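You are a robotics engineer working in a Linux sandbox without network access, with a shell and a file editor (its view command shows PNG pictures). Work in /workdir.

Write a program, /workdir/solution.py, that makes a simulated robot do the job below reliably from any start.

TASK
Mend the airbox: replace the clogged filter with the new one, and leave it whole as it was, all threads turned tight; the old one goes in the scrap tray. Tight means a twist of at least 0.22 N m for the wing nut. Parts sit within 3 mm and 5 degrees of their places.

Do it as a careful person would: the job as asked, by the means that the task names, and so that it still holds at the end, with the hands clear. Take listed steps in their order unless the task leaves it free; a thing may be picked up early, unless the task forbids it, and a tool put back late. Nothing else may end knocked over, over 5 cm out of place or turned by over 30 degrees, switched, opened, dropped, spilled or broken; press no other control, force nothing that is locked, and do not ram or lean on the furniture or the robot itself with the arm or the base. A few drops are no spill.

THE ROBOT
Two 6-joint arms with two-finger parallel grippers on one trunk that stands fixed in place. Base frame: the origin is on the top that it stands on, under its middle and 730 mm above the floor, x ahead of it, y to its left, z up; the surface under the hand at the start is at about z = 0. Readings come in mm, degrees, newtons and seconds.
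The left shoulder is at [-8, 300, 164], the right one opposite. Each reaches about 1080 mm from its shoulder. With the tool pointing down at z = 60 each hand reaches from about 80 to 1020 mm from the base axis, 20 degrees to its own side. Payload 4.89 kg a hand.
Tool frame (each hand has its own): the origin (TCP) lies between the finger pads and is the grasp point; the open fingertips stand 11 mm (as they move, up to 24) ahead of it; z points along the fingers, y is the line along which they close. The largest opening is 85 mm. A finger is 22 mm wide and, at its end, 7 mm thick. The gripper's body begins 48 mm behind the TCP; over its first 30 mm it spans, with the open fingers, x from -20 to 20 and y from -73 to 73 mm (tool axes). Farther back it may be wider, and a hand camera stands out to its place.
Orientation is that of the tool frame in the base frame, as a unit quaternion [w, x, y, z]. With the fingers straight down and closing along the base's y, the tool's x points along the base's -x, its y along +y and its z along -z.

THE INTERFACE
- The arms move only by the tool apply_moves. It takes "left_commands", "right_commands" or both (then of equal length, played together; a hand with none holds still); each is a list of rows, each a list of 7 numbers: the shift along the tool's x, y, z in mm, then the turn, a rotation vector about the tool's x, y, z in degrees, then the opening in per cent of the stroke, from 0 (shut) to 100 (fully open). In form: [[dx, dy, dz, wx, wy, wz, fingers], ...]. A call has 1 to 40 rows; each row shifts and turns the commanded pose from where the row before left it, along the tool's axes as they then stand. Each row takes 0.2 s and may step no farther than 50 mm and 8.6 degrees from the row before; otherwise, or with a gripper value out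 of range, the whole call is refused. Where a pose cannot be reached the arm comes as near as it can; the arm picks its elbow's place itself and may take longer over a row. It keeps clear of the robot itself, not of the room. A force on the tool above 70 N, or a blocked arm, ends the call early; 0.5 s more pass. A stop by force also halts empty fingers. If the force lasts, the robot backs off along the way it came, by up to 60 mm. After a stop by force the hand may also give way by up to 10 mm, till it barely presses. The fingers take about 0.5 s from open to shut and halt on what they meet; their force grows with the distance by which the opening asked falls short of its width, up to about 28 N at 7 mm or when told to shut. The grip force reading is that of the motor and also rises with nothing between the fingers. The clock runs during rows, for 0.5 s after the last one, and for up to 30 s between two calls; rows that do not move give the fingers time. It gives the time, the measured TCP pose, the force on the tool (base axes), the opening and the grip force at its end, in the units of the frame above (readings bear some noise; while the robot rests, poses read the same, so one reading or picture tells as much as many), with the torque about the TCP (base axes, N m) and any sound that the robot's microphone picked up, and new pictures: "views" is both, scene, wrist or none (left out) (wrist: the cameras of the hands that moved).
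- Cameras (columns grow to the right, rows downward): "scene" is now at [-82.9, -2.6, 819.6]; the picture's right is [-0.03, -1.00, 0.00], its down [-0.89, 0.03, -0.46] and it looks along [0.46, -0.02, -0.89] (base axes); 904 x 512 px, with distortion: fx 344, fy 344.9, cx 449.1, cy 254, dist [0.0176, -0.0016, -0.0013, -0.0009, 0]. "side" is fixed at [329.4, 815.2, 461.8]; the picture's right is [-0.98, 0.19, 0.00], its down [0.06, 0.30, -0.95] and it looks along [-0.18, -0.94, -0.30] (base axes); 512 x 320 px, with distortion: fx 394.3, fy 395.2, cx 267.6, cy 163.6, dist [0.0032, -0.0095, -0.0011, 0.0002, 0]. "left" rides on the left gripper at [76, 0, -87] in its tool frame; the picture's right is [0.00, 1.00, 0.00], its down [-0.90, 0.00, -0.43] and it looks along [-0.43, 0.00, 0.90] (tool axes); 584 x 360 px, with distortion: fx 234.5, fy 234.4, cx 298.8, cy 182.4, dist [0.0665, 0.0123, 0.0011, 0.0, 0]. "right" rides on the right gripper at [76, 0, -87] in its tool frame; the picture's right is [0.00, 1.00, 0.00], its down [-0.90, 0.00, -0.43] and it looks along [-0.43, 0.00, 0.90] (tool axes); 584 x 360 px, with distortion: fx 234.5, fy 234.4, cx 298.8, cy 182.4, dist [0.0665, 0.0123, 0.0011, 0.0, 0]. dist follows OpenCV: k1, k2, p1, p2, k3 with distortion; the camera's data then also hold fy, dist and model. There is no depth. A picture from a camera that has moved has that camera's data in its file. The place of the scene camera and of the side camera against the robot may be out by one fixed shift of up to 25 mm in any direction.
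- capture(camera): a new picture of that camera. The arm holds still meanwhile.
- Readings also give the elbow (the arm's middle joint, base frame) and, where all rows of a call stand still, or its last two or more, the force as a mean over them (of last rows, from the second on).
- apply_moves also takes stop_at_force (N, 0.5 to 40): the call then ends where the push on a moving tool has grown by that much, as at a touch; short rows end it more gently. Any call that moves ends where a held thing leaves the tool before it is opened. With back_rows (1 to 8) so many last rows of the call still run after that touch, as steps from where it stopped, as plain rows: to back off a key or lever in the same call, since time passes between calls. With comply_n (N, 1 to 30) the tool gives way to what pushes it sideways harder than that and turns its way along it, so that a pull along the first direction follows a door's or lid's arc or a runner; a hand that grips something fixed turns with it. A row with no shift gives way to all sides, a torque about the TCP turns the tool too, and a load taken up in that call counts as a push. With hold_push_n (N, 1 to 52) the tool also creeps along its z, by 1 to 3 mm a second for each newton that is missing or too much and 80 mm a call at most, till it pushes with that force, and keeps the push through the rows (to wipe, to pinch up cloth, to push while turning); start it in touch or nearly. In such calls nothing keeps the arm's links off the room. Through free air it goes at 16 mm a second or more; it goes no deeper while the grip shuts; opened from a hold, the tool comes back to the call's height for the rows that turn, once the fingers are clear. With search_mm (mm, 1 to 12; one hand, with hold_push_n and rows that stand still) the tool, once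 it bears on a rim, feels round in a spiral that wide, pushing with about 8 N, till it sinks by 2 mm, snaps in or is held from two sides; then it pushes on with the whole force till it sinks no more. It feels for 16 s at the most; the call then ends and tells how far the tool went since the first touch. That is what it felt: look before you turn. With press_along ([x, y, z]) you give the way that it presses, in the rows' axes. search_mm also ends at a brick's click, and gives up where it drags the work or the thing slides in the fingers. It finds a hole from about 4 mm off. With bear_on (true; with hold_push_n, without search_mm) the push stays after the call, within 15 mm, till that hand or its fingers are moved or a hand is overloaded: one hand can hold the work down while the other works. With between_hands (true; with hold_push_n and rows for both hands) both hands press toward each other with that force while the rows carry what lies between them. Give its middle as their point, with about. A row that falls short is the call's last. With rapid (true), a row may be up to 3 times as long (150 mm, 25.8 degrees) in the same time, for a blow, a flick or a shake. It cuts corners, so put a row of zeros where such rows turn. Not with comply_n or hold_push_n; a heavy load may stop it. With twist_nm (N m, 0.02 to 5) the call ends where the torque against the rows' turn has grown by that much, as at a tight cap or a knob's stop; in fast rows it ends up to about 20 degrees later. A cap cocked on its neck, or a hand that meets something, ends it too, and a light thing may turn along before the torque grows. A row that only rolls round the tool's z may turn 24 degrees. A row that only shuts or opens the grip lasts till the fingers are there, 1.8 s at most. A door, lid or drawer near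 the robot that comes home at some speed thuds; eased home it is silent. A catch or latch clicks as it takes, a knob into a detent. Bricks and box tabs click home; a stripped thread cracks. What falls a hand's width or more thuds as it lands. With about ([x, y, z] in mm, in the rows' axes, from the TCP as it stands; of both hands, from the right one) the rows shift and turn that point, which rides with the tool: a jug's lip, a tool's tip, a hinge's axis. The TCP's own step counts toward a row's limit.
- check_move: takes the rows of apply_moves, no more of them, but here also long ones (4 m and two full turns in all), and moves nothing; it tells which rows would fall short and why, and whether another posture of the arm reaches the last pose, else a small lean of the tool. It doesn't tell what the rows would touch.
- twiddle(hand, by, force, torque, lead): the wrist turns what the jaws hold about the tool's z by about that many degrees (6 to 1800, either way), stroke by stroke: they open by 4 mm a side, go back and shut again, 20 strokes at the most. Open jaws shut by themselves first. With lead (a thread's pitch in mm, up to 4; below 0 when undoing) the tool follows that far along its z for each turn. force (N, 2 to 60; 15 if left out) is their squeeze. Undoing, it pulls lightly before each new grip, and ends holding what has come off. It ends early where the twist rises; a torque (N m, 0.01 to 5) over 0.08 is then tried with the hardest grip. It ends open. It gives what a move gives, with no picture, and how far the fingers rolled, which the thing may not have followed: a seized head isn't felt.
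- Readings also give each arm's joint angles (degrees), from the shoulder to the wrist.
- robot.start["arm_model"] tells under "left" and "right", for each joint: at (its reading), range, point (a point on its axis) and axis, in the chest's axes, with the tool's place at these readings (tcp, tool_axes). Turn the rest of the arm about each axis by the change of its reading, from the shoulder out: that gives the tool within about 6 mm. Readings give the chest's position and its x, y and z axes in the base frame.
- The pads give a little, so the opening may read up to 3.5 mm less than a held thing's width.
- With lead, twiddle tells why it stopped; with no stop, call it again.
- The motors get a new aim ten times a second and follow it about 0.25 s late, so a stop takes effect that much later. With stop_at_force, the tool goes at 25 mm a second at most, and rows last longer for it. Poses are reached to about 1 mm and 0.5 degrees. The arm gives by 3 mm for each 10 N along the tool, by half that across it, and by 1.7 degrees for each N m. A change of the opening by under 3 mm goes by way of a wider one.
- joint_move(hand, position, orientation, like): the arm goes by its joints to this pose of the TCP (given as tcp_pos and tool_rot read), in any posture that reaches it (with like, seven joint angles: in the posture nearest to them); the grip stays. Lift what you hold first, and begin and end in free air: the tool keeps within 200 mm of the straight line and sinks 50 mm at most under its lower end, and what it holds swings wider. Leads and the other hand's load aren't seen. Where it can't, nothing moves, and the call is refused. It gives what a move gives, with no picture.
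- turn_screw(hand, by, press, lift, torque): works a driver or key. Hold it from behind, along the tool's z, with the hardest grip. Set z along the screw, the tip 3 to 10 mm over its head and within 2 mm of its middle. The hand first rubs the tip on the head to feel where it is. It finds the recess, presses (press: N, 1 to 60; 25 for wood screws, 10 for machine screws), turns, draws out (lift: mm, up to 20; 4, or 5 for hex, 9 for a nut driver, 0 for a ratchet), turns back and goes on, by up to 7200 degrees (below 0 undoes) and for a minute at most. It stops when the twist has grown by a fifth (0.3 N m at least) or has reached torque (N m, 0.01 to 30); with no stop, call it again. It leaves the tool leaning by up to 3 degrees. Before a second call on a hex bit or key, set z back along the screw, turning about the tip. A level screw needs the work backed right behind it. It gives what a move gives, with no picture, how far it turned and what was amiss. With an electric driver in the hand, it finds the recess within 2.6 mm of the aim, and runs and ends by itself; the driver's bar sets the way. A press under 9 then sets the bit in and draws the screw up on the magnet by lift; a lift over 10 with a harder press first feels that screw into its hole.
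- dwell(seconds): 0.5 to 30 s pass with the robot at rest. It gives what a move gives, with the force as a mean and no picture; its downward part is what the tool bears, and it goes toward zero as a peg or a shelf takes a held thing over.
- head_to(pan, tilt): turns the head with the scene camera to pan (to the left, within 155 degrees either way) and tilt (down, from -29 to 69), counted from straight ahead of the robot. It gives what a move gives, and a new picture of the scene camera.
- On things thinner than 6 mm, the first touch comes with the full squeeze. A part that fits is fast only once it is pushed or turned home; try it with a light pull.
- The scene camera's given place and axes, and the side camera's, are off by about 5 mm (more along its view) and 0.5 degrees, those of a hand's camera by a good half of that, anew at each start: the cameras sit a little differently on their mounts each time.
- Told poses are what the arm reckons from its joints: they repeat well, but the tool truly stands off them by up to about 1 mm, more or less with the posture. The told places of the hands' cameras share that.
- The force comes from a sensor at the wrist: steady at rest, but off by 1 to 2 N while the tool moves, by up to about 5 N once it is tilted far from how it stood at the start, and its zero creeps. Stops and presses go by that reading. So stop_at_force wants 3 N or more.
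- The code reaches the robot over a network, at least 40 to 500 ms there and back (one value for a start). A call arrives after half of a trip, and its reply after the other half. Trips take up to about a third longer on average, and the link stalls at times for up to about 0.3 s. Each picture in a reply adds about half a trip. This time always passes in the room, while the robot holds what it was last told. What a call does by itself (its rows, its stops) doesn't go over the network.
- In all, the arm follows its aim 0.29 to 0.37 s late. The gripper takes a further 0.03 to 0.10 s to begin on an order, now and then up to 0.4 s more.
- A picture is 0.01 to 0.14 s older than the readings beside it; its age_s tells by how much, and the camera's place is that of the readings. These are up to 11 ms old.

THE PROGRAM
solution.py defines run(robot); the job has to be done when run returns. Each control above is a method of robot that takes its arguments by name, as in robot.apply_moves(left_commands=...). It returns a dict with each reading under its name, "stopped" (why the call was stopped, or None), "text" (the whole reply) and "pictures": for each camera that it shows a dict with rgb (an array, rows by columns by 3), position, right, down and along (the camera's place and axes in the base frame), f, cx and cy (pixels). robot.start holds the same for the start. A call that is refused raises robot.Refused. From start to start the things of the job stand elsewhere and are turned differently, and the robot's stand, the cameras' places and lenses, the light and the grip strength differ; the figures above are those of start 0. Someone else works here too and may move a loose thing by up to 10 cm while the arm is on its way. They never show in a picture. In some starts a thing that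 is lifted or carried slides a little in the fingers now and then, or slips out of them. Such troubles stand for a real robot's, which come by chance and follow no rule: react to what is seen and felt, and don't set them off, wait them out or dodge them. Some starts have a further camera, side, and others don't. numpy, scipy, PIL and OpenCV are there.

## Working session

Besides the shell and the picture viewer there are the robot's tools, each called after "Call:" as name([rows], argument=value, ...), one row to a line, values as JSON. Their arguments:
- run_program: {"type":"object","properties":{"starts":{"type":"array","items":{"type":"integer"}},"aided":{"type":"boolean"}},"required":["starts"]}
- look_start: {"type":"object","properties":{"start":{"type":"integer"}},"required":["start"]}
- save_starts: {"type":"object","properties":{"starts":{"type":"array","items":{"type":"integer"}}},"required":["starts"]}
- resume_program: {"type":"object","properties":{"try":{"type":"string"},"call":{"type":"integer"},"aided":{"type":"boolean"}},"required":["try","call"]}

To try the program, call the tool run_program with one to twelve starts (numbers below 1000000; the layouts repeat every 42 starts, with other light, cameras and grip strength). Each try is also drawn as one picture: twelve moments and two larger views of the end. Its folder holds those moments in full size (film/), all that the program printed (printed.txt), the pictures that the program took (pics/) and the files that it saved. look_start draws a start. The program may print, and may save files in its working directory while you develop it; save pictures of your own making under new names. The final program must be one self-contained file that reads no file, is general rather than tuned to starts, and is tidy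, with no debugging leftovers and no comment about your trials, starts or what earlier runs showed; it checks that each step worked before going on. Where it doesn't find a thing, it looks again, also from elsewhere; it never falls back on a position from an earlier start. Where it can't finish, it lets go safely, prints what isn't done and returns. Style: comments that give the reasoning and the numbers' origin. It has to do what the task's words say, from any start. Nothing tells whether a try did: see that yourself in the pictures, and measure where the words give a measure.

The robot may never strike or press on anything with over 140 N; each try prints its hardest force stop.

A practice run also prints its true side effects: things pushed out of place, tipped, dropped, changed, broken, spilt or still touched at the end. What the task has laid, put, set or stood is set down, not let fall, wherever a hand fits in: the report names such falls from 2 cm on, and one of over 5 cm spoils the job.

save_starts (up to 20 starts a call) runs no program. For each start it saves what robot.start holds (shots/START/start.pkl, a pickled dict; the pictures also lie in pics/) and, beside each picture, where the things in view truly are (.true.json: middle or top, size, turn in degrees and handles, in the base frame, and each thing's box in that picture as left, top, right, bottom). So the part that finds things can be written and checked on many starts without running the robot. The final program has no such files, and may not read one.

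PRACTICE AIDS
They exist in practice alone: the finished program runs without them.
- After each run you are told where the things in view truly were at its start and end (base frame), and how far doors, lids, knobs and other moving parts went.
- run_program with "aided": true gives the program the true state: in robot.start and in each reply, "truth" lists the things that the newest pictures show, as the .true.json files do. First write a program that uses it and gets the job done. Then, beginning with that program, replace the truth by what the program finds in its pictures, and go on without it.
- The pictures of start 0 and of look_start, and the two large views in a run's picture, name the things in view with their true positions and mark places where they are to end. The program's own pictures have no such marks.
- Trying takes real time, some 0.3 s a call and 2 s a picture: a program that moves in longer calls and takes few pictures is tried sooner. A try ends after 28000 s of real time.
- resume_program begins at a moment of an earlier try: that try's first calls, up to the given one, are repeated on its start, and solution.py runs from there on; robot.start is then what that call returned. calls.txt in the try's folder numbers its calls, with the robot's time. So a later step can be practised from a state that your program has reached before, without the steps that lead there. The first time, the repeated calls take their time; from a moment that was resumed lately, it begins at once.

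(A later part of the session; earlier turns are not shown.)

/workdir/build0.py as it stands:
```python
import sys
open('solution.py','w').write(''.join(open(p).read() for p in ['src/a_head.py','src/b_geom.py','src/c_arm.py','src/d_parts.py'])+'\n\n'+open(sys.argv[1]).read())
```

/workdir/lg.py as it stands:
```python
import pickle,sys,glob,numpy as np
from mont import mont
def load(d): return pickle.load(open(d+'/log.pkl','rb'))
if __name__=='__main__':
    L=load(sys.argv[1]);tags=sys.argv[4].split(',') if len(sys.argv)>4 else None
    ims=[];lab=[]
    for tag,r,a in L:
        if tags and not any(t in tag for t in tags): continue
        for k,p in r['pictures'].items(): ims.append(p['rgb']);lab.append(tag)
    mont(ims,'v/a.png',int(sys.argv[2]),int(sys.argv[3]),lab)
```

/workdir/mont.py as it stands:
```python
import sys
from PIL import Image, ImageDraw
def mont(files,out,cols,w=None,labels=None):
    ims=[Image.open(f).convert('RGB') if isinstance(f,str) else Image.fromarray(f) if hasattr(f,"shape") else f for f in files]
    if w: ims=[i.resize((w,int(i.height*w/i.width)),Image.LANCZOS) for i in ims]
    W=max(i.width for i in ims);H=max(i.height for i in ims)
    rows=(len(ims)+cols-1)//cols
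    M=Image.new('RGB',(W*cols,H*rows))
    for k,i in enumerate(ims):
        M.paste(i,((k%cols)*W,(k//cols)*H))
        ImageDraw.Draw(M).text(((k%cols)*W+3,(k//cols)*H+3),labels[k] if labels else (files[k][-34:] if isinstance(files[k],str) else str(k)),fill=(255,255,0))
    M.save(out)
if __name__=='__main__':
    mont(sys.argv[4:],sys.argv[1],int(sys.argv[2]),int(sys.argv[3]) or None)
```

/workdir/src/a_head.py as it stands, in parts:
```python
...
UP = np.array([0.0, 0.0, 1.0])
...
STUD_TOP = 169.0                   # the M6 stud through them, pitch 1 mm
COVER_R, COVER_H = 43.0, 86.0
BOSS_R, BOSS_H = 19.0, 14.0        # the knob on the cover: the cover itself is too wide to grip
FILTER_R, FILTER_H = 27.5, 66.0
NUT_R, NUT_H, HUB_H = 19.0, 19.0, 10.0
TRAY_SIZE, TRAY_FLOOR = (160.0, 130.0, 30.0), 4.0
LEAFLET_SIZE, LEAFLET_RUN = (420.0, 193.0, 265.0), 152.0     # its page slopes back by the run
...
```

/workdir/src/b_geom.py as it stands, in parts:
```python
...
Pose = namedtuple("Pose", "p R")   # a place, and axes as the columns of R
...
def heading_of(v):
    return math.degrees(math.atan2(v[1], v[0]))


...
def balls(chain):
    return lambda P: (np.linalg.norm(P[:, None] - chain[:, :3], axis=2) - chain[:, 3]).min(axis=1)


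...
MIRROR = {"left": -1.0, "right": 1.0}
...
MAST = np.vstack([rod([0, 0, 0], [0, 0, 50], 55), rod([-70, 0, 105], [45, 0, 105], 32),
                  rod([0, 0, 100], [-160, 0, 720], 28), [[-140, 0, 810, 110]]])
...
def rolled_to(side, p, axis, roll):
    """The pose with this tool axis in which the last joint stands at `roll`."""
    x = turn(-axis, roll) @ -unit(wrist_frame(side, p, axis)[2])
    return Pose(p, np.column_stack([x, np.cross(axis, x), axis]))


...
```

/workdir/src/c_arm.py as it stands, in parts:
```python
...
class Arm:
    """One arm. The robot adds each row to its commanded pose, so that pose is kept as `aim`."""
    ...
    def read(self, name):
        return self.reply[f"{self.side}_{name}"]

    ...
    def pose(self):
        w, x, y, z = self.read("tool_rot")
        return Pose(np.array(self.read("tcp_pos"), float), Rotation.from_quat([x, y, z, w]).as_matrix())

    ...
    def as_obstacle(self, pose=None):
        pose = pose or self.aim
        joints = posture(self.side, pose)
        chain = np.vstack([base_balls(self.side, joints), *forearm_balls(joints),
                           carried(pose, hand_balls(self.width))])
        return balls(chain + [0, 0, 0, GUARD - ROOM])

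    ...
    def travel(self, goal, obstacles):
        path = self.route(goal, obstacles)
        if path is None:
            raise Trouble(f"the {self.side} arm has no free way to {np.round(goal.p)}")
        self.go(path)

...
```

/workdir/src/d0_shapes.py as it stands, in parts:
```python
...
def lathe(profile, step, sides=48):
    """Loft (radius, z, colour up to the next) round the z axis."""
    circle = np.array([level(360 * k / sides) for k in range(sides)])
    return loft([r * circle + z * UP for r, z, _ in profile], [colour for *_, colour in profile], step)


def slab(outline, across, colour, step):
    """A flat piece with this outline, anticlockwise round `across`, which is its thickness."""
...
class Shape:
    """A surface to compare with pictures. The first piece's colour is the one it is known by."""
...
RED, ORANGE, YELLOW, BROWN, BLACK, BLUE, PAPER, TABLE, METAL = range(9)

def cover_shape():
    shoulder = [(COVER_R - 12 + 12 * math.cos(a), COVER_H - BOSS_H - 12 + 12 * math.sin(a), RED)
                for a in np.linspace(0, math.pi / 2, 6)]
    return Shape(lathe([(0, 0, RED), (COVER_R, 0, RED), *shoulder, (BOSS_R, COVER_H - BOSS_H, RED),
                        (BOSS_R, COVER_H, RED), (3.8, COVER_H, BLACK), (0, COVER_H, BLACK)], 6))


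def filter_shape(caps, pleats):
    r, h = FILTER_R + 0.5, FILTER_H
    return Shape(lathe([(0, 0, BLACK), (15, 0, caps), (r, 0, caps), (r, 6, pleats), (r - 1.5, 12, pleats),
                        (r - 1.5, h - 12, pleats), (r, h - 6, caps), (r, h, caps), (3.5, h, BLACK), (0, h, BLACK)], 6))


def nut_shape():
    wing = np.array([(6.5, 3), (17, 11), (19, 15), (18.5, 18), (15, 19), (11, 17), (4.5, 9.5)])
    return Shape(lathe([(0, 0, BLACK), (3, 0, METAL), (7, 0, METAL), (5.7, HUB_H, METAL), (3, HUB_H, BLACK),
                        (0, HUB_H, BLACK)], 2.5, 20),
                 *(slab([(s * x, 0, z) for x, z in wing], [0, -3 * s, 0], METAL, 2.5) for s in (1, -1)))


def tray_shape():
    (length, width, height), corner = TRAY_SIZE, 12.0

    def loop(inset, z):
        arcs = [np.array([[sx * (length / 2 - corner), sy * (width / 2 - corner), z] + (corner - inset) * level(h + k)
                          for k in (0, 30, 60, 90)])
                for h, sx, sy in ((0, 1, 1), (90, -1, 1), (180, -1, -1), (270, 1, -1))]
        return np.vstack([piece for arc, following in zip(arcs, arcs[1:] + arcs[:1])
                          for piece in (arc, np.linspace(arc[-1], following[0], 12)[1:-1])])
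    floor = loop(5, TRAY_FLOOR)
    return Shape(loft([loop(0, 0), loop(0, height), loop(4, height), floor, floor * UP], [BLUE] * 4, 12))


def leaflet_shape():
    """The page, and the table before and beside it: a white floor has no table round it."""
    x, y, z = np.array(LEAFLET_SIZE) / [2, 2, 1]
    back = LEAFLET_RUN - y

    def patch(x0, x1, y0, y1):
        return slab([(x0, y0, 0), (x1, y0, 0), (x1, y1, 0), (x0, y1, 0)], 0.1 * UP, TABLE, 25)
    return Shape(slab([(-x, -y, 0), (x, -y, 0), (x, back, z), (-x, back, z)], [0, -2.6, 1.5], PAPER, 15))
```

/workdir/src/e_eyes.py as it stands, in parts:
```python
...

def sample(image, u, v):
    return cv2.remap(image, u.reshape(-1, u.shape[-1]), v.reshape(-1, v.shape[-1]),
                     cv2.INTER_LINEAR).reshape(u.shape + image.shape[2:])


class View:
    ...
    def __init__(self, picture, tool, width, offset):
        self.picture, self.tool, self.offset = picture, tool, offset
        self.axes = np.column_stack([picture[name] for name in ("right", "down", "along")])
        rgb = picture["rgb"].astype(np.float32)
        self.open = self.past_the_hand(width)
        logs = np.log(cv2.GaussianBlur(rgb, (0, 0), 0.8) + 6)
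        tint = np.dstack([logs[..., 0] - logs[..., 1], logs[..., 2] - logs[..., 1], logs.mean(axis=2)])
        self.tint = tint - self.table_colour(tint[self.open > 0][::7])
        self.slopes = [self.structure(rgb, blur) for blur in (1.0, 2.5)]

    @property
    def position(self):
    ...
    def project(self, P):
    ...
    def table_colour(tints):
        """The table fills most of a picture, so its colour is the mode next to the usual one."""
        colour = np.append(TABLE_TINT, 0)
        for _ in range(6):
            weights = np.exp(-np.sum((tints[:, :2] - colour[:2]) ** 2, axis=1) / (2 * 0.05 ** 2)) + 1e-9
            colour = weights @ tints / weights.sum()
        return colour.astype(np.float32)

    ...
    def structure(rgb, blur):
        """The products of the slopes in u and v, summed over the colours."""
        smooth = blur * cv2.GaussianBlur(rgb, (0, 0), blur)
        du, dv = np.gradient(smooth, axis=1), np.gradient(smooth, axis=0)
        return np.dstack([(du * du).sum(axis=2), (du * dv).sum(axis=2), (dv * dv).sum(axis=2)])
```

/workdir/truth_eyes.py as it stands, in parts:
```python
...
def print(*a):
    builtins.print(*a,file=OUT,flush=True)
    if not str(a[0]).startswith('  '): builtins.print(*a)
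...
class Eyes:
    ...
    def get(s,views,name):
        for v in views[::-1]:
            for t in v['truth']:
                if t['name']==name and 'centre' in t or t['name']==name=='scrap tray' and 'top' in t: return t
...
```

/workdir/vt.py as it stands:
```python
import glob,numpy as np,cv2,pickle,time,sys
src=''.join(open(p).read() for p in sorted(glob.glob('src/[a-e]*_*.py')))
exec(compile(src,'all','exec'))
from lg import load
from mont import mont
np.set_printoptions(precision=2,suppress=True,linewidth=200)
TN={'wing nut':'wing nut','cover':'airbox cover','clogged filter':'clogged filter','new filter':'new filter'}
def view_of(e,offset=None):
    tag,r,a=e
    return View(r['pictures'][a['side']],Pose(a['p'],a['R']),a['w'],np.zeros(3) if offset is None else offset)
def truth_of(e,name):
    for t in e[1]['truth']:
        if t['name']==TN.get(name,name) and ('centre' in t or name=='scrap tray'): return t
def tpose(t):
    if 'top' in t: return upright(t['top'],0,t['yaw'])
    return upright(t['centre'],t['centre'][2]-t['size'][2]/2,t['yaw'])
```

```bash
cd /workdir; python3 - <<'EOF'
s=open('src/e_eyes.py').read()
s=s.replace('''

def sample(image''','''
# Each colour's range of ln(R/G), ln(B/G) and ln(brightness), all less the table's own.
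RANGES = {RED: [(0.28, 2.0), (0.14, 0.6), (-3, 1)], ORANGE: [(0.4, 1.5), (-1.0, -0.16), (-3, 1)],
          YELLOW: [(-0.1, 0.25), (-1.2, -0.22), (-3, 1)], BROWN: [(0.04, 0.12), (0.05, 0.11), (-1.2, -0.2)],
          BLACK: [(-0.25, -0.06), (0.03, 0.2), (-4, -0.45)], BLUE: [(-0.8, -0.36), (0.38, 0.8), (-1.2, 0.4)],
          PAPER: [(-0.18, -0.12), (0.08, 0.13), (0.0, 1.2)], TABLE: [(-0.02, 0.02), (-0.02, 0.02), (-0.6, 0.3)],
          METAL: [(-0.25, -0.07), (0.07, 0.25), (-1.0, 1.5)]}
FRINGE = np.float32([0.03, 0.03, 0.12])    # how softly the ranges end


def sample(image''')
s=s.replace('''        self.tint = tint - self.table_colour(tint[self.open > 0][::7])
        self.slopes = [self.structure(rgb, blur) for blur in (1.0, 2.5)]
''','''        self.tint = tint - self.table_colour(tint[self.open > 0][::7])
        self.slopes = [self.structure(rgb, blur) for blur in (1.0, 2.5)]
        self.maps = {}
''')
s+='''
    def evidence(self, colour):
        """From -1 (not this colour) to 1; 0 behind the hand."""
        if colour not in self.maps:
            low, high = np.float32(RANGES[colour]).T
            excess = (self.tint - np.clip(self.tint, low, high)) / FRINGE
            self.maps[colour] = (2 * np.exp(-0.5 * (excess ** 2).sum(axis=2)) - 1) * self.open
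        return self.maps[colour]

    def coverage(self, shape, p, R, count):
        """For each of many poses, how well the shape's colours are there and end with it, up to 1."""
        spots, normals, colours = shape.spots[:count], shape.normals[:count], shape.colours[:count]
        rays = np.einsum("si,sij->sj", self.position - p, R)[:, None] - spots
        facing = np.maximum(np.einsum("sni,ni->sn", rays, normals), 0) / np.linalg.norm(rays, axis=2)
        total = np.zeros(len(p))
        # A wider patch of the same colour would also fill the shape blown up by 1.6.
        for scale, weight in ((1.0, 1.0), (1.6, -0.7)):
            u, v = self.project(p[:, None] + (shape.middle + scale * (spots - shape.middle)) @ R.transpose(0, 2, 1))
            for colour in set(colours):
                own = colours == colour
                seen = sample(self.evidence(colour), u[:, own], v[:, own])
                total += weight * (facing[:, own] * (np.maximum(seen, 0) if weight < 0 else seen)).sum(axis=1)
        return total / (0.72 * facing.sum(axis=1) + 1e-6)

    def contour(self, shape, pose):
        """The shape's edges that show from here: places (own frame), normals and lengths in the picture."""
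        rays = (self.position - pose.p) @ pose.R - shape.edges
        fronts = (np.einsum("nki,ni->nk", shape.flanks, rays) > 0).sum(axis=1)
        shown = shape.ridge & (fronts == 1) | shape.crease & (fronts == 2)
        ends = shape.edges[shown] + np.multiply.outer([-0.5, 0.5], shape.spans[shown])
        u, v = self.project(pose.p + ends @ pose.R.T)
        du, dv = u[1] - u[0], v[1] - v[0]
        length = np.hypot(du, dv) + 1e-6
        return shape.edges[shown], -dv / length, du / length, length * sample(self.open, u, v).min(axis=0)

    def sharpness(self, contour, p, R, blur):
        """For poses near the contour's, the mean of ln(slope across its edges / slope along them)."""
        edges, a, b, weights = contour
        slopes = sample(self.slopes[blur], *self.project(p[:, None] + edges @ R.transpose(0, 2, 1)))
        across = np.einsum("snk,kn->sn", slopes, [a * a, 2 * a * b, b * b])
        along = slopes[..., 0] + slopes[..., 2] - across
        return 0.5 * np.log((across + GRAIN) / (along + GRAIN)) @ weights / (weights.sum() + 20)


GRAIN = 4.0


def coverage(shape, views, p, R, count=150):
    """A view that shows the thing counts in full; one that doesn't may be blocked, and counts less."""
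    scores = np.array([view.coverage(shape, p, R, count) for view in views])
    return np.where(scores > 0, scores, 0.3 * scores).sum(axis=0)


def refine(shape, views, pose, spread, rounds, fine, axes=np.eye(3), caution=0.0):
    """Improve a pose by the cross-entropy method: by the colours, or if `fine` by the edges.

    `spread` tells how unsure are the place and the turn about the shape's middle, in `axes`,
    and, if it goes on, the camera's offset. Gives the pose and the change of that offset.
    """
    spread = np.pad(np.array(spread, float), (0, 9 - len(spread)))
    rng, mean, root = np.random.default_rng(0), np.zeros(9), np.diag(spread)
    middle = pose.p + pose.R @ shape.middle

    def poses(trials):
        R = Rotation.from_rotvec(trials[:, 3:6] @ axes.T, degrees=True).as_matrix() @ pose.R
        return middle + trials[:, :3] @ axes.T - R @ shape.middle, R
    for done in range(rounds):
        steps = np.vstack([np.zeros(9), rng.standard_normal((47, 9)) @ root])
        trials = mean + steps
        p, R = poses(trials)
        if fine:
            score = 0.0
            for view in views:
                shifted = p - trials[:, 6:] @ view.tool.R.T
                contour = view.contour(shape, Pose(shifted[0], R[0]))
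                if len(contour[0]):
                    score = score + view.sharpness(contour, shifted, R, int(done < rounds // 3))
        else:
            score = coverage(shape, views, p, R)
        score = score - caution * np.sum((trials / (spread + 1e-9)) ** 2, axis=1)
        elite = steps[np.argsort(-score)[:8]]
        mean = mean + elite.mean(axis=0)
        root = np.linalg.qr(np.vstack([math.sqrt(0.4) * root, math.sqrt(0.6 / 8) * elite]), mode="r")
    p, R = poses(mean[None])
    return Pose(p[0], R[0]), mean[6:]
'''
open('src/e_eyes.py','w').write(s)
EOF
cat >> vt.py <<'EOF'
def draw(v,shape,pose,zoom=3,pad=1.3,col=(0,255,0),size=None):
    im=np.clip(255*(v.picture['rgb']/255.)**.7,0,255).astype('u1')
    mid=pose.p+pose.R@shape.middle;u0,v0=v.project(mid[None]);h=size or max(12,shape.size*.5*pad*1.3*234/max(((mid-v.position)@v.axes[:,2]),30));z=160/h*zoom/3
    M=np.float32([[z,0,-(u0[0]-h)*z],[0,z,-(v0[0]-h)*z]]);n=int(2*h*z)
    out=cv2.warpAffine(im,M,(n,n),flags=cv2.INTER_CUBIC)
    E,a,b,w=v.contour(shape,pose);u,t=v.project(pose.p+E@pose.R.T)
    for x,y,k in zip(u,t,w):
        if k>0: cv2.circle(out,(int(round((x-u0[0]+h)*z*4)),int(round((y-v0[0]+h)*z*4))),3,col,-1,cv2.LINE_AA,2)
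    return out
SH={'cover':cover_shape(),'new filter':filter_shape(ORANGE,YELLOW),'clogged filter':filter_shape(BROWN,BLACK),'scrap tray':tray_shape(),'leaflet':leaflet_shape(),'wing nut':nut_shape()}
EOF
cat > t7.py <<'EOF'
from vt import *
ims=[];lab=[]
for d in ['runs/029_start10','runs/029_start11']:
    L=load(d);seen={}
    for i,e in enumerate(L):
        if e[0].startswith('has_moved'):
            n=e[0][10:];seen[n]=seen.get(n,0)+1
            if seen[n] not in ((1,2) if n!='cover' else (2,3,4)): continue
            v=view_of(e);P=tpose(truth_of(e,n));t0=time.time()
            Q,_=refine(SH[n],[v],P,(4,4,0,0,0,10*(n=='wing nut')),6,False);c=coverage(SH[n],[v],Q.p[None],Q.R[None])
            F,_=refine(SH[n],[v],Q,(2,2,2,0,0,5*(n=='wing nut')),21,True)
            print(d,i,n,(Q.p-P.p)@v.tool.R,c,(F.p-P.p)@v.tool.R,v.sharpness(v.contour(SH[n],F),F.p[None],F.R[None],0),round(time.time()-t0,2))
            ims.append(draw(v,SH[n],F,3,1.1))
mont(ims,'v/a.png',6,320)
EOF
python3 t7.py
```

```text
runs/029_start10 12 cover [ 0.93 -1.5   0.  ] [0.97] [ 2.13 -1.16  0.54] [1.11] 0.03
runs/029_start10 15 clogged filter [ 5.07 -0.14  0.  ] [0.73] [ 1.94 -1.34 -0.1 ] [1.06] 0.04
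runs/029_start10 16 clogged filter [ 2.7  -2.22 -0.  ] [0.71] [ 1.59 -1.41  0.72] [0.99] 0.04
runs/029_start10 19 new filter [ 0.03 -0.72 -0.  ] [1.02] [ 2.07 -1.36 -0.22] [1.62] 0.04
runs/029_start10 20 new filter [ 1.43 -1.74 -0.  ] [1.15] [ 2.03 -1.38  0.21] [1.49] 0.05
runs/029_start10 26 cover [ 0.77 -2.07  0.  ] [1.14] [ 3.01 -0.8  -2.64] [1.28] 0.03
runs/029_start10 27 cover [ 0.23 -3.42 -0.  ] [1.08] [ 2.52 -0.82  0.15] [1.13] 0.03
runs/029_start10 33 wing nut [ 2.73 -2.46  0.  ] [0.85] [ 4.89 -1.92 -4.91] [1.04] 0.03
runs/029_start10 34 wing nut [ 3.03 -2.56  0.  ] [0.83] [ 2.7  -2.06  0.87] [1.08] 0.03
runs/029_start11 12 cover [-2.03 -4.92 -0.01] [1.2] [ 3.8  -0.53 -3.59] [1.19] 0.03
runs/029_start11 15 clogged filter [ 3.52  0.79 -0.02] [0.79] [ 2.14 -0.6   1.28] [1.31] 0.04
runs/029_start11 16 clogged filter [ 6.39  5.14 -0.02] [0.74] [ 2.52 -0.46  1.19] [1.13] 0.03
runs/029_start11 19 new filter [ 0.47 -0.63 -0.01] [0.99] [ 2.73 -0.75 -0.4 ] [1.7] 0.05
runs/029_start11 20 new filter [ 1.89 -0.83 -0.01] [1.08] [ 2.85 -0.59  0.29] [1.59] 0.04
runs/029_start11 26 cover [-0.35 -2.15 -0.01] [1.02] [ 3.92 -0.85 -4.77] [1.42] 0.03
runs/029_start11 27 cover [-0.78 -2.41 -0.01] [1.] [ 2.98 -0.5   0.32] [1.18] 0.03
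runs/029_start11 33 wing nut [ 1.69 -1.46 -0.  ] [0.72] [ 3.23 -0.96  0.77] [1.14] 0.03
runs/029_start11 34 wing nut [ 3.49 -0.41 -0.02] [0.36] [ 0.27 -0.57  5.31] [1.08] 0.03
```

View /workdir/v/a.png

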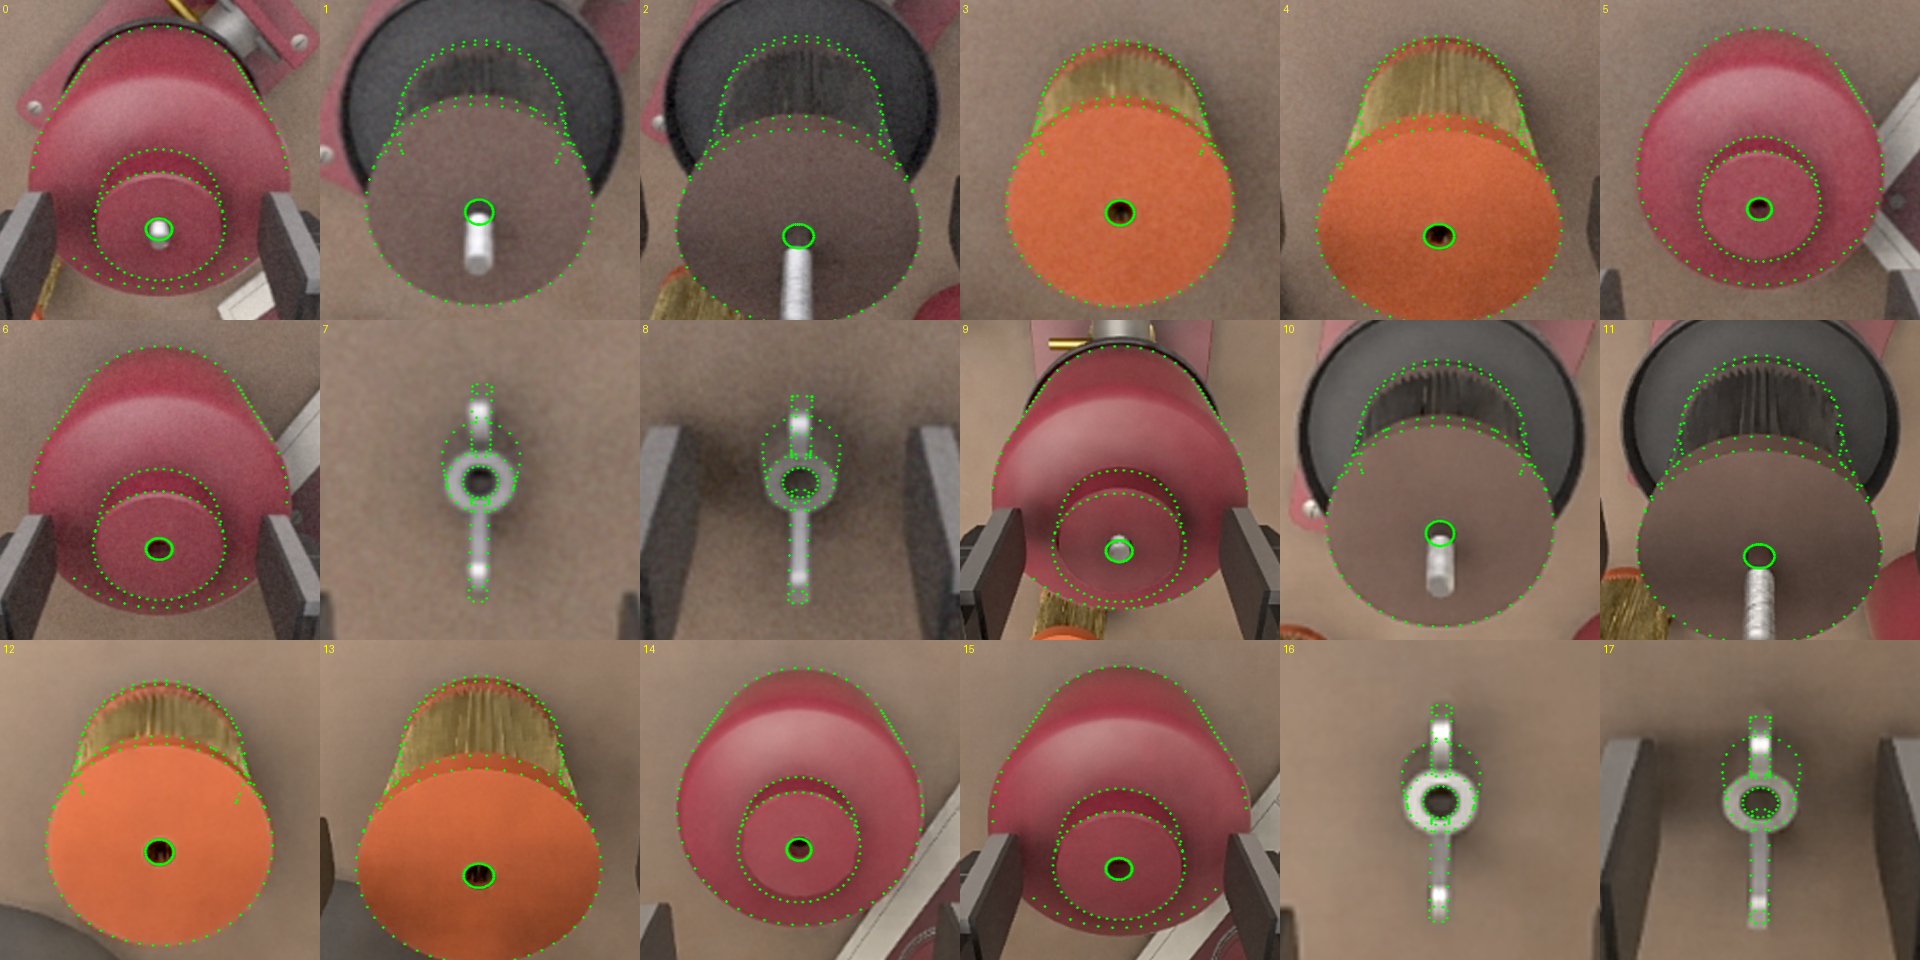

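```bash
cd /workdir; cat > t8.py <<'EOF'
from vt import *
# oblique views of the cover
C=[]
for d in sorted(glob.glob('runs/029*')):
    L=load(d)
    for i,e in enumerate(L):
        if not e[2]: continue
        t=truth_of(e,'cover')
        if not t or t['tilt']>2 or t['centre'][2]>50: continue
        p=e[1]['pictures'][e[2]['side']];r=np.array(t['centre'])-p['position'];el=np.degrees(np.arcsin(-r[2]/np.linalg.norm(r)))
        C.append((el,d,i,np.linalg.norm(r)))
C.sort();ims=[]
for el,d,i,dist in C:
    e=load(d)[i];v=view_of(e);P=tpose(truth_of(e,'cover'))
    if coverage(SH['cover'],[v],P.p[None],P.R[None])[0]<.75: continue
    F,_=refine(SH['cover'],[v],P,(3,3,2),21,True);print(el,d,i,dist)
    ims.append(draw(v,SH['cover'],F,4.5,1.2))
    if len(ims)==8: break
mont(ims,'v/a.png',4,480)
EOF
python3 t8.py
```

```text
34.01477825545697 runs/029_start14 18 283.87217193659546
35.667003891945434 runs/029_start8 31 255.19941222502845
36.93555984779044 runs/029_start9 29 301.3730246720831
38.29080642403422 runs/029_start15 18 254.65861461965116
38.313785656743526 runs/029_start13 18 255.17452850941058
38.31462120338526 runs/029_start8 29 264.5249704659278
38.331271593666195 runs/029_start20 26 254.26983698425576
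39.616140981731824 runs/029_start10 19 257.66848856621954
```

View /workdir/v/a.png

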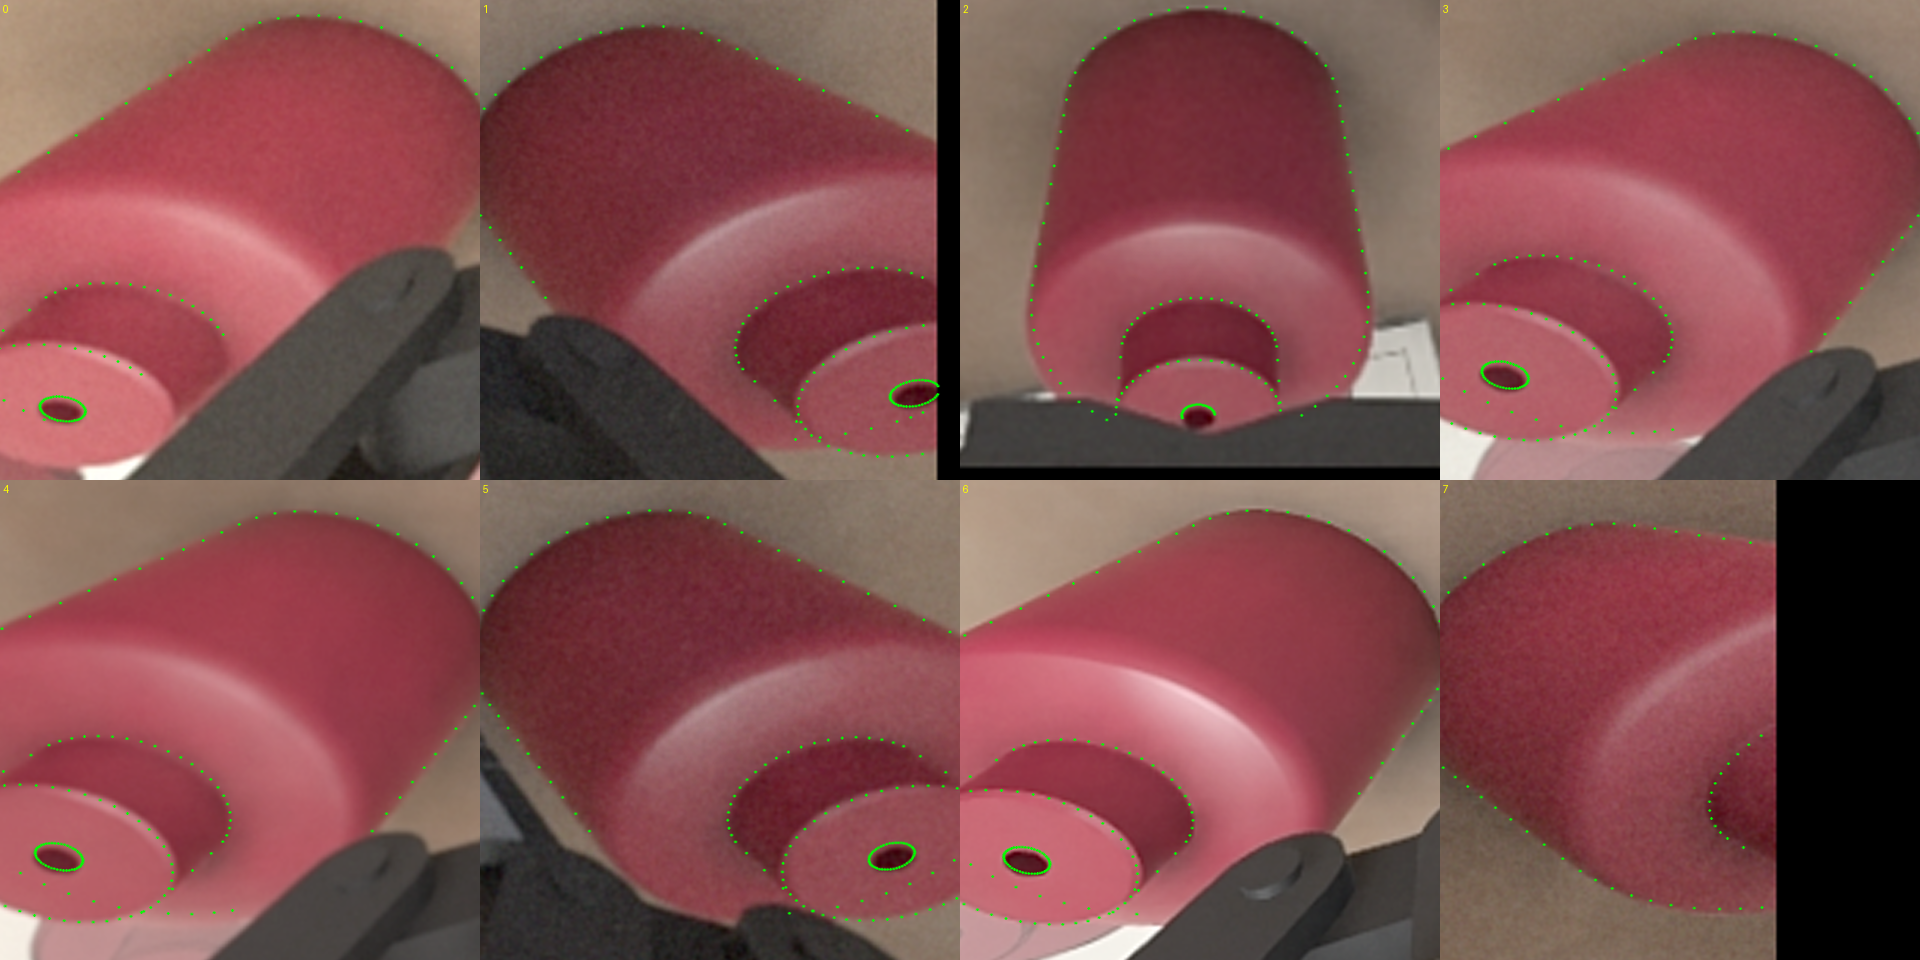

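```bash
cd /workdir; cat > t9.py <<'EOF'
from vt import *
def cover(R=43,sr=12,sz=12,br=19,bz=72,top=86,hole=3.8,R0=43,bt=19):
    sh=[(R-sr+sr*math.cos(a),bz-sz+sz*math.sin(a),RED) for a in np.linspace(0,math.pi/2,6)]
    return Shape(lathe([(0,0,RED),(R0,0,RED),*sh,(br,bz,RED),(bt,top,RED),(hole,top,BLACK),(0,top,BLACK)],6))
def filt(r=28,lip=6,lip0=6,pr=1.5,hole=3.5,h=66,r0=28):
    return Shape(lathe([(0,0,BLACK),(15,0,ORANGE),(r0,0,ORANGE),(r0,lip0,YELLOW),(r0-pr,12,YELLOW),(r-pr,h-12,YELLOW),(r,h-lip,ORANGE),(r,h,ORANGE),(hole,h,BLACK),(0,h,BLACK)],6))
def nut(r0=7,r1=5.7,hh=10,hole=3,th=3,sx=1,sz=1,dz=0):
    wing = np.array([(6.5, 3), (17, 11), (19, 15), (18.5, 18), (15, 19), (11, 17), (4.5, 9.5)])*[sx,sz]+[0,dz]
    return Shape(lathe([(0,0,BLACK),(hole,0,METAL),(r0,0,METAL),(r1,hh,METAL),(hole,hh,BLACK),(0,hh,BLACK)],2.5,20),*(slab([(s*x,0,z) for x,z in wing],[0,-th*s,0],METAL,2.5) for s in (1,-1)))
name=sys.argv[1];mk={'cover':cover,'new filter':filt,'wing nut':nut}[name]
import inspect
par={k:v.default for k,v in inspect.signature(mk).parameters.items()}
V=[]
for d in sorted(glob.glob('runs/029*')):
    L=load(d)
    # camera offset from new filter standing
    o=[]
    for e in L:
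        if e[0]=='has_moved new filter':
            v=view_of(e);P=tpose(truth_of(e,'new filter'))
            F,_=refine(SH['new filter'],[v],P,(3,3,2),24,True);o.append((P.p-F.p)@v.tool.R)
    if not o: continue
    off=np.median(o,0);k=0
    for e in L:
        if not e[2]: continue
        t=truth_of(e,name)
        if not t or t['tilt']>1 or t['centre'][2]>50: continue
        v=view_of(e,off);P=tpose(t)
        if np.linalg.norm(v.position-P.p)>270 or coverage(SH[name],[v],P.p[None],P.R[None])[0]<.6 or k>5: continue
        k+=1;V.append([v,P])
print(len(V))
def total(par):
    s=mk(**par);T=0
    for v,P in V:
        F,_=refine(s,[v],P,(.7,.7,0,0,0,2*(name=='wing nut')),8,True) 
        T+=v.sharpness(v.contour(s,F),F.p[None],F.R[None],0)[0]
    return T/len(V)
for x in V: x[1]=refine(SH[name],[x[0]],x[1],(1.5,1.5,0,0,0,3*(name=='wing nut')),18,True)[0]
best=total(par)
for step in (1,.5,.25):
    for k in par:
        st=step*(3 if k in('sr','sz') and name=='cover' else .04 if k in('sx','sz') else .6)
        for sg in (1,-1):
            while True:
                q=dict(par);q[k]+=sg*st;b=total(q)
                if b>best+.0005: best,par=b,q
                else: break
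    print(best,{k:round(v,2) for k,v in par.items()},flush=True)
EOF
export OMP_NUM_THREADS=1; (python3 t9.py cover > v/c1.txt; python3 t9.py "wing nut" > v/c3.txt) & python3 t9.py "new filter" > v/c2.txt; wait; cat v/c1.txt v/c2.txt v/c3.txt
```

```text
34
1.4641957 {'R': 44.8, 'sr': 9, 'sz': 12, 'br': 19, 'bz': 72, 'top': 85.4, 'hole': 3.8, 'R0': 43.6, 'bt': 18.4}
1.5073632 {'R': 44.5, 'sr': 7.5, 'sz': 13.5, 'br': 19.3, 'bz': 72, 'top': 85.1, 'hole': 3.8, 'R0': 43.6, 'bt': 18.7}
1.5193932 {'R': 44.2, 'sr': 6.75, 'sz': 12.75, 'br': 19.3, 'bz': 72, 'top': 85.1, 'hole': 3.8, 'R0': 43.6, 'bt': 18.7}
25
1.7021478 {'r': 28, 'lip': 6, 'lip0': -3.0, 'pr': 0.3, 'hole': 3.5, 'h': 65.4, 'r0': 27.4}
1.7131588 {'r': 28, 'lip': 6.6, 'lip0': -3.0, 'pr': 0.3, 'hole': 3.8, 'h': 65.4, 'r0': 27.4}
1.7174207 {'r': 28, 'lip': 6.75, 'lip0': -3.0, 'pr': 0.15, 'hole': 3.8, 'h': 65.4, 'r0': 27.4}
15
0.96065694 {'r0': 7, 'r1': 6.3, 'hh': 10.6, 'hole': 3, 'th': 3.6, 'sx': 1, 'sz': 1, 'dz': 0}
0.9762021 {'r0': 6.7, 'r1': 6.3, 'hh': 10.9, 'hole': 3.6, 'th': 3.9, 'sx': 0.98, 'sz': 1, 'dz': 0.3}
0.9828428 {'r0': 6.7, 'r1': 6.3, 'hh': 10.9, 'hole': 3.75, 'th': 3.75, 'sx': 0.97, 'sz': 1, 'dz': 0.3}
```

```bash
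cd /workdir; python3 - <<'EOF'
s=open('src/d0_shapes.py').read()
i=s.index('def cover_shape');j=s.index('def tray_shape')
s=s[:i]+'''def cover_shape():
    shoulder = [(COVER_R - 8 + 8 * math.cos(a), COVER_H - BOSS_H - 12 + 12 * math.sin(a), RED)
                for a in np.linspace(0, math.pi / 2, 6)]
    return Shape(lathe([(0, 0, RED), (COVER_R - 0.3, 0, RED), *shoulder, (BOSS_R, COVER_H - BOSS_H, RED),
                        (BOSS_R, COVER_H - 0.6, RED), (HOLE_R, COVER_H - 0.3, BLACK), (0, COVER_H, BLACK)], 6))


def filter_shape(caps, pleats):
    r, h = FILTER_R, FILTER_H - 0.3
    return Shape(lathe([(0, 0, BLACK), (15, 0, caps), (r - 0.3, 0, caps), (r - 0.3, 6, pleats), (r, h - 6.4, caps),
                        (r, h, caps), (HOLE_R, h, BLACK), (0, h, BLACK)], 6))


def nut_shape():
    wing = [(6.5, 3), (16.6, 11), (18.7, 15), (18.2, 18), (15, 19), (11, 17), (4.5, 9.5)]
    return Shape(lathe([(0, 0, BLACK), (3.2, 0, METAL), (7, 0, METAL), (6, HUB_H, METAL), (3.2, HUB_H, BLACK),
                        (0, HUB_H, BLACK)], 2.5, 20),
                 *(slab([(s * x, 0, z) for x, z in wing], [0, -3.5 * s, 0], METAL, 2.5) for s in (1, -1)))


'''+s[j:]
i=s.index('def leaflet_shape')
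s=s[:i]+'''def leaflet_shape():
    x, y, z = np.array(LEAFLET_SIZE) / [2, 2, 1]
    back = LEAFLET_RUN - y
    return Shape(slab([(-x, -y, 0), (x, -y, 0), (x, back, z), (-x, back, z)], [0, -2.6, 1.5], PAPER, 30))
'''
open('src/d0_shapes.py','w').write(s)
s=open('src/a_head.py').read()
s=s.replace('COVER_R, COVER_H = 43.0, 86.0','COVER_R, COVER_H = 44.0, 86.0').replace('FILTER_R, FILTER_H = 27.5, 66.0','FILTER_R, FILTER_H = 28.0, 66.0\nHOLE_R = 3.8                       # of the holes in cover and filter').replace('NUT_R, NUT_H, HUB_H = 19.0, 19.0, 10.0','NUT_R, NUT_H, HUB_H = 19.0, 19.0, 10.5')
open('src/a_head.py','w').write(s)
EOF
cp solution.py v/old_solution.py
cat > s1.py <<'EOF'
import pickle
LOG=[]
def run(robot):
    arms=[Arm(robot,s) for s in MIRROR];T={}
    def snap(arm,tag):
        r=robot.capture(camera=arm.side);LOG.append((tag,r,dict(side=arm.side,p=arm.pose.p,R=arm.pose.R,w=arm.width,t=arm.reply['t'])))
        for t in r['truth']:
            if 'centre' in t or t['name']=='scrap tray': T[t['name']]=t
    for t in robot.start['truth']:
        if 'centre' in t or t['name']=='scrap tray': T[t['name']]=t
    for arm in arms:
        LOG.append(('first',dict(pictures={arm.side:robot.start['pictures'][arm.side]},truth=robot.start['truth']),dict(side=arm.side,p=arm.pose.p,R=arm.pose.R,w=arm.width,t=0)))
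    try:
        for arm in sorted(arms,key=lambda arm:abs(arm.aim.p[1])):
            others=[balls(MAST)]+[o.as_obstacle() for o in arms if o is not arm]
            lookout=np.array([340.0,-230.0*MIRROR[arm.side],480.0])
            for roll in np.array([-100.,80.])*MIRROR[arm.side]:
                arm.travel(rolled_to(arm.side,lookout,-UP,roll),others);snap(arm,'survey')
                print(arm.side,roll,round(heading_of(arm.pose.R[:,0])),arm.reply['t'])
    finally:
        pickle.dump(LOG,open('log.pkl','wb'));pickle.dump(T,open('T.pkl','wb'))
EOF
cat src/a_head.py src/b_geom.py src/c_arm.py s1.py > solution.py
```

```text
(no output)
```

Call:
run_program(starts=[0,3,17], aided=true)

```text
start 0: the program ran to its end; ended at 25 s after 12 calls; force stops 0; side effects: none; picture: runs/030_start0/film.png
truly, at the start (base frame, mm): new filter middle [27.0, -222.0, 33.0], turned 158.0 degrees; airbox cover middle [130.0, -100.0, 121.0], turned -90.0 degrees; wing nut middle [130.0, -100.0, 174.0], turned -90.0 degrees; scrap tray top [140.0, 230.0, 4.0], turned -90.0 degrees; leaflet middle [401.0, -71.0, 133.0], turned -101.0 degrees
truly, at the end (base frame, mm): new filter middle [27.0, -222.0, 33.0], turned 158.0 degrees; airbox cover middle [130.0, -100.0, 121.0], turned -90.0 degrees; wing nut middle [130.0, -100.0, 174.0], turned -90.0 degrees; scrap tray top [140.0, 230.0, 4.0], turned -90.0 degrees; leaflet middle [401.0, -71.0, 133.0], turned -101.0 degrees
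left 100.0 -91 4.7
left -80.0 89 12.3
right -100.0 91 17.2
right 80.0 -89 24.8

start 3: the program ran to its end; ended at 25 s after 12 calls; force stops 0; side effects: none; picture: runs/030_start3/film.png
truly, at the start (base frame, mm): new filter middle [275.0, 251.0, 33.0], turned 131.0 degrees; airbox cover middle [170.0, 100.0, 121.0], turned 90.0 degrees; wing nut middle [170.0, 100.0, 174.0], turned 90.0 degrees; scrap tray top [160.0, -230.0, 4.0], turned 90.0 degrees
truly, at the end (base frame, mm): new filter middle [275.0, 251.0, 33.0], turned 131.0 degrees; airbox cover middle [170.0, 100.0, 121.0], turned 90.0 degrees; wing nut middle [170.0, 100.0, 174.0], turned 90.0 degrees; scrap tray top [160.0, -230.0, 4.0], turned 90.0 degrees
right -100.0 91 4.5
right 80.0 -89 12.3
left 100.0 -91 17.1
left -80.0 90 24.9

start 17: the program ran to its end; ended at 26 s after 12 calls; force stops 0; side effects: none; picture: runs/030_start17/film.png
truly, at the start (base frame, mm): new filter middle [381.0, 193.0, 33.0], turned 7.0 degrees; airbox cover middle [370.0, 0.0, 121.0], turned 90.0 degrees; wing nut middle [370.0, 0.0, 174.0], turned 90.0 degrees; scrap tray top [360.0, -330.0, 4.0], turned 90.0 degrees; scrap tray middle [360.0, -330.0, 15.0], turned 90.0 degrees; leaflet middle [171.0, 83.0, 133.0], turned 87.0 degrees
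truly, at the end (base frame, mm): new filter middle [381.0, 193.0, 33.0], turned 7.0 degrees; airbox cover middle [370.0, 0.0, 121.0], turned 90.0 degrees; wing nut middle [370.0, 0.0, 174.0], turned 90.0 degrees; scrap tray top [360.0, -330.0, 4.0], turned 90.0 degrees
left 100.0 -91 4.4
left -80.0 89 12.4
right -100.0 91 17.5
right 80.0 -89 25.5
```

```bash
cd /workdir; for s in 0 3 17; do python3 lg.py runs/030_start$s 6 320; cp v/a.png v/a$s.png; done; python3 mont.py v/a.png 1 0 v/a0.png v/a3.png v/a17.png
```

```text
(no output)
```

View /workdir/v/a.png

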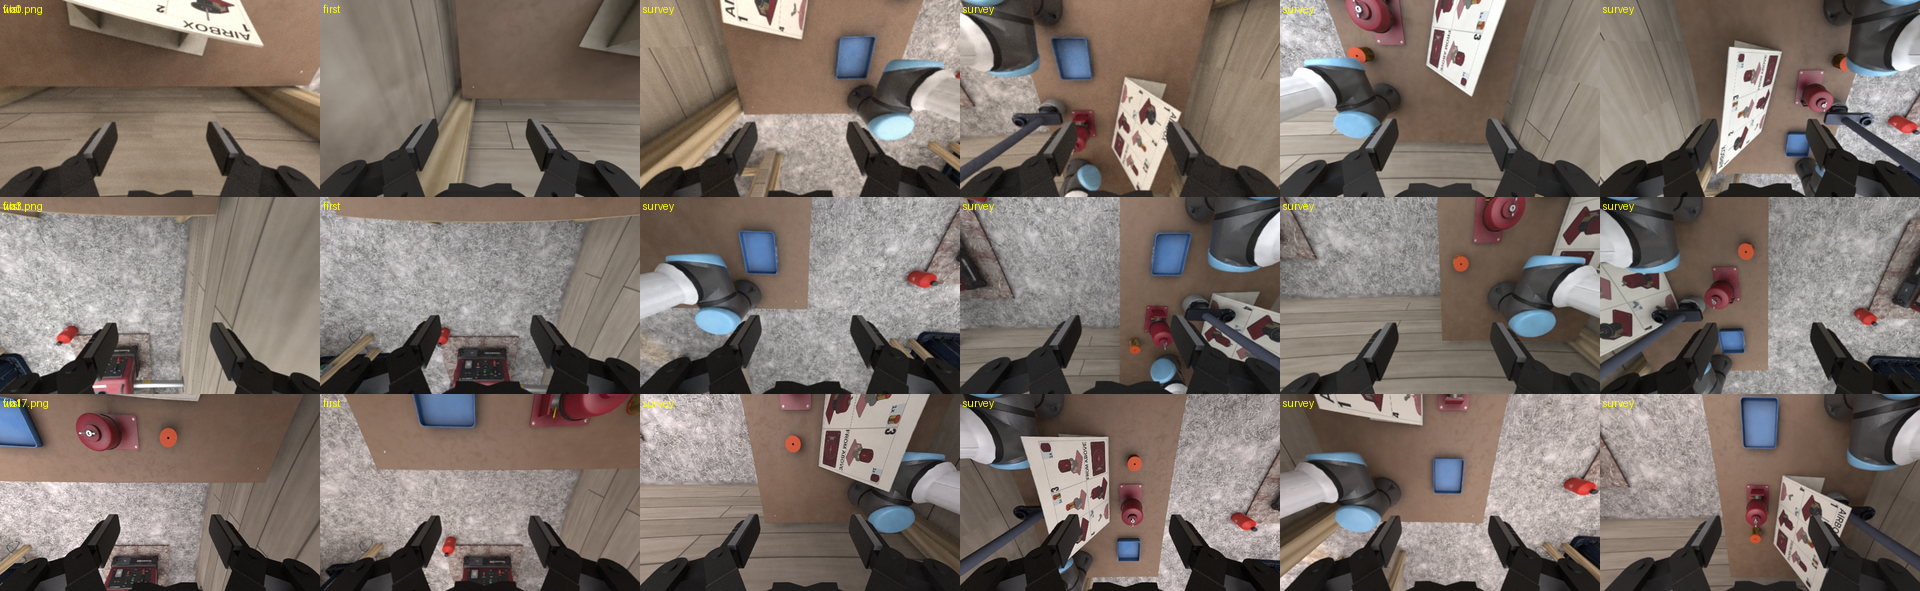

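```bash
cd /workdir; sed -i '/print(arm.side,roll/d' s1.py; cat src/a_head.py src/b_geom.py src/c_arm.py s1.py > solution.py
```

```text
(no output)
```

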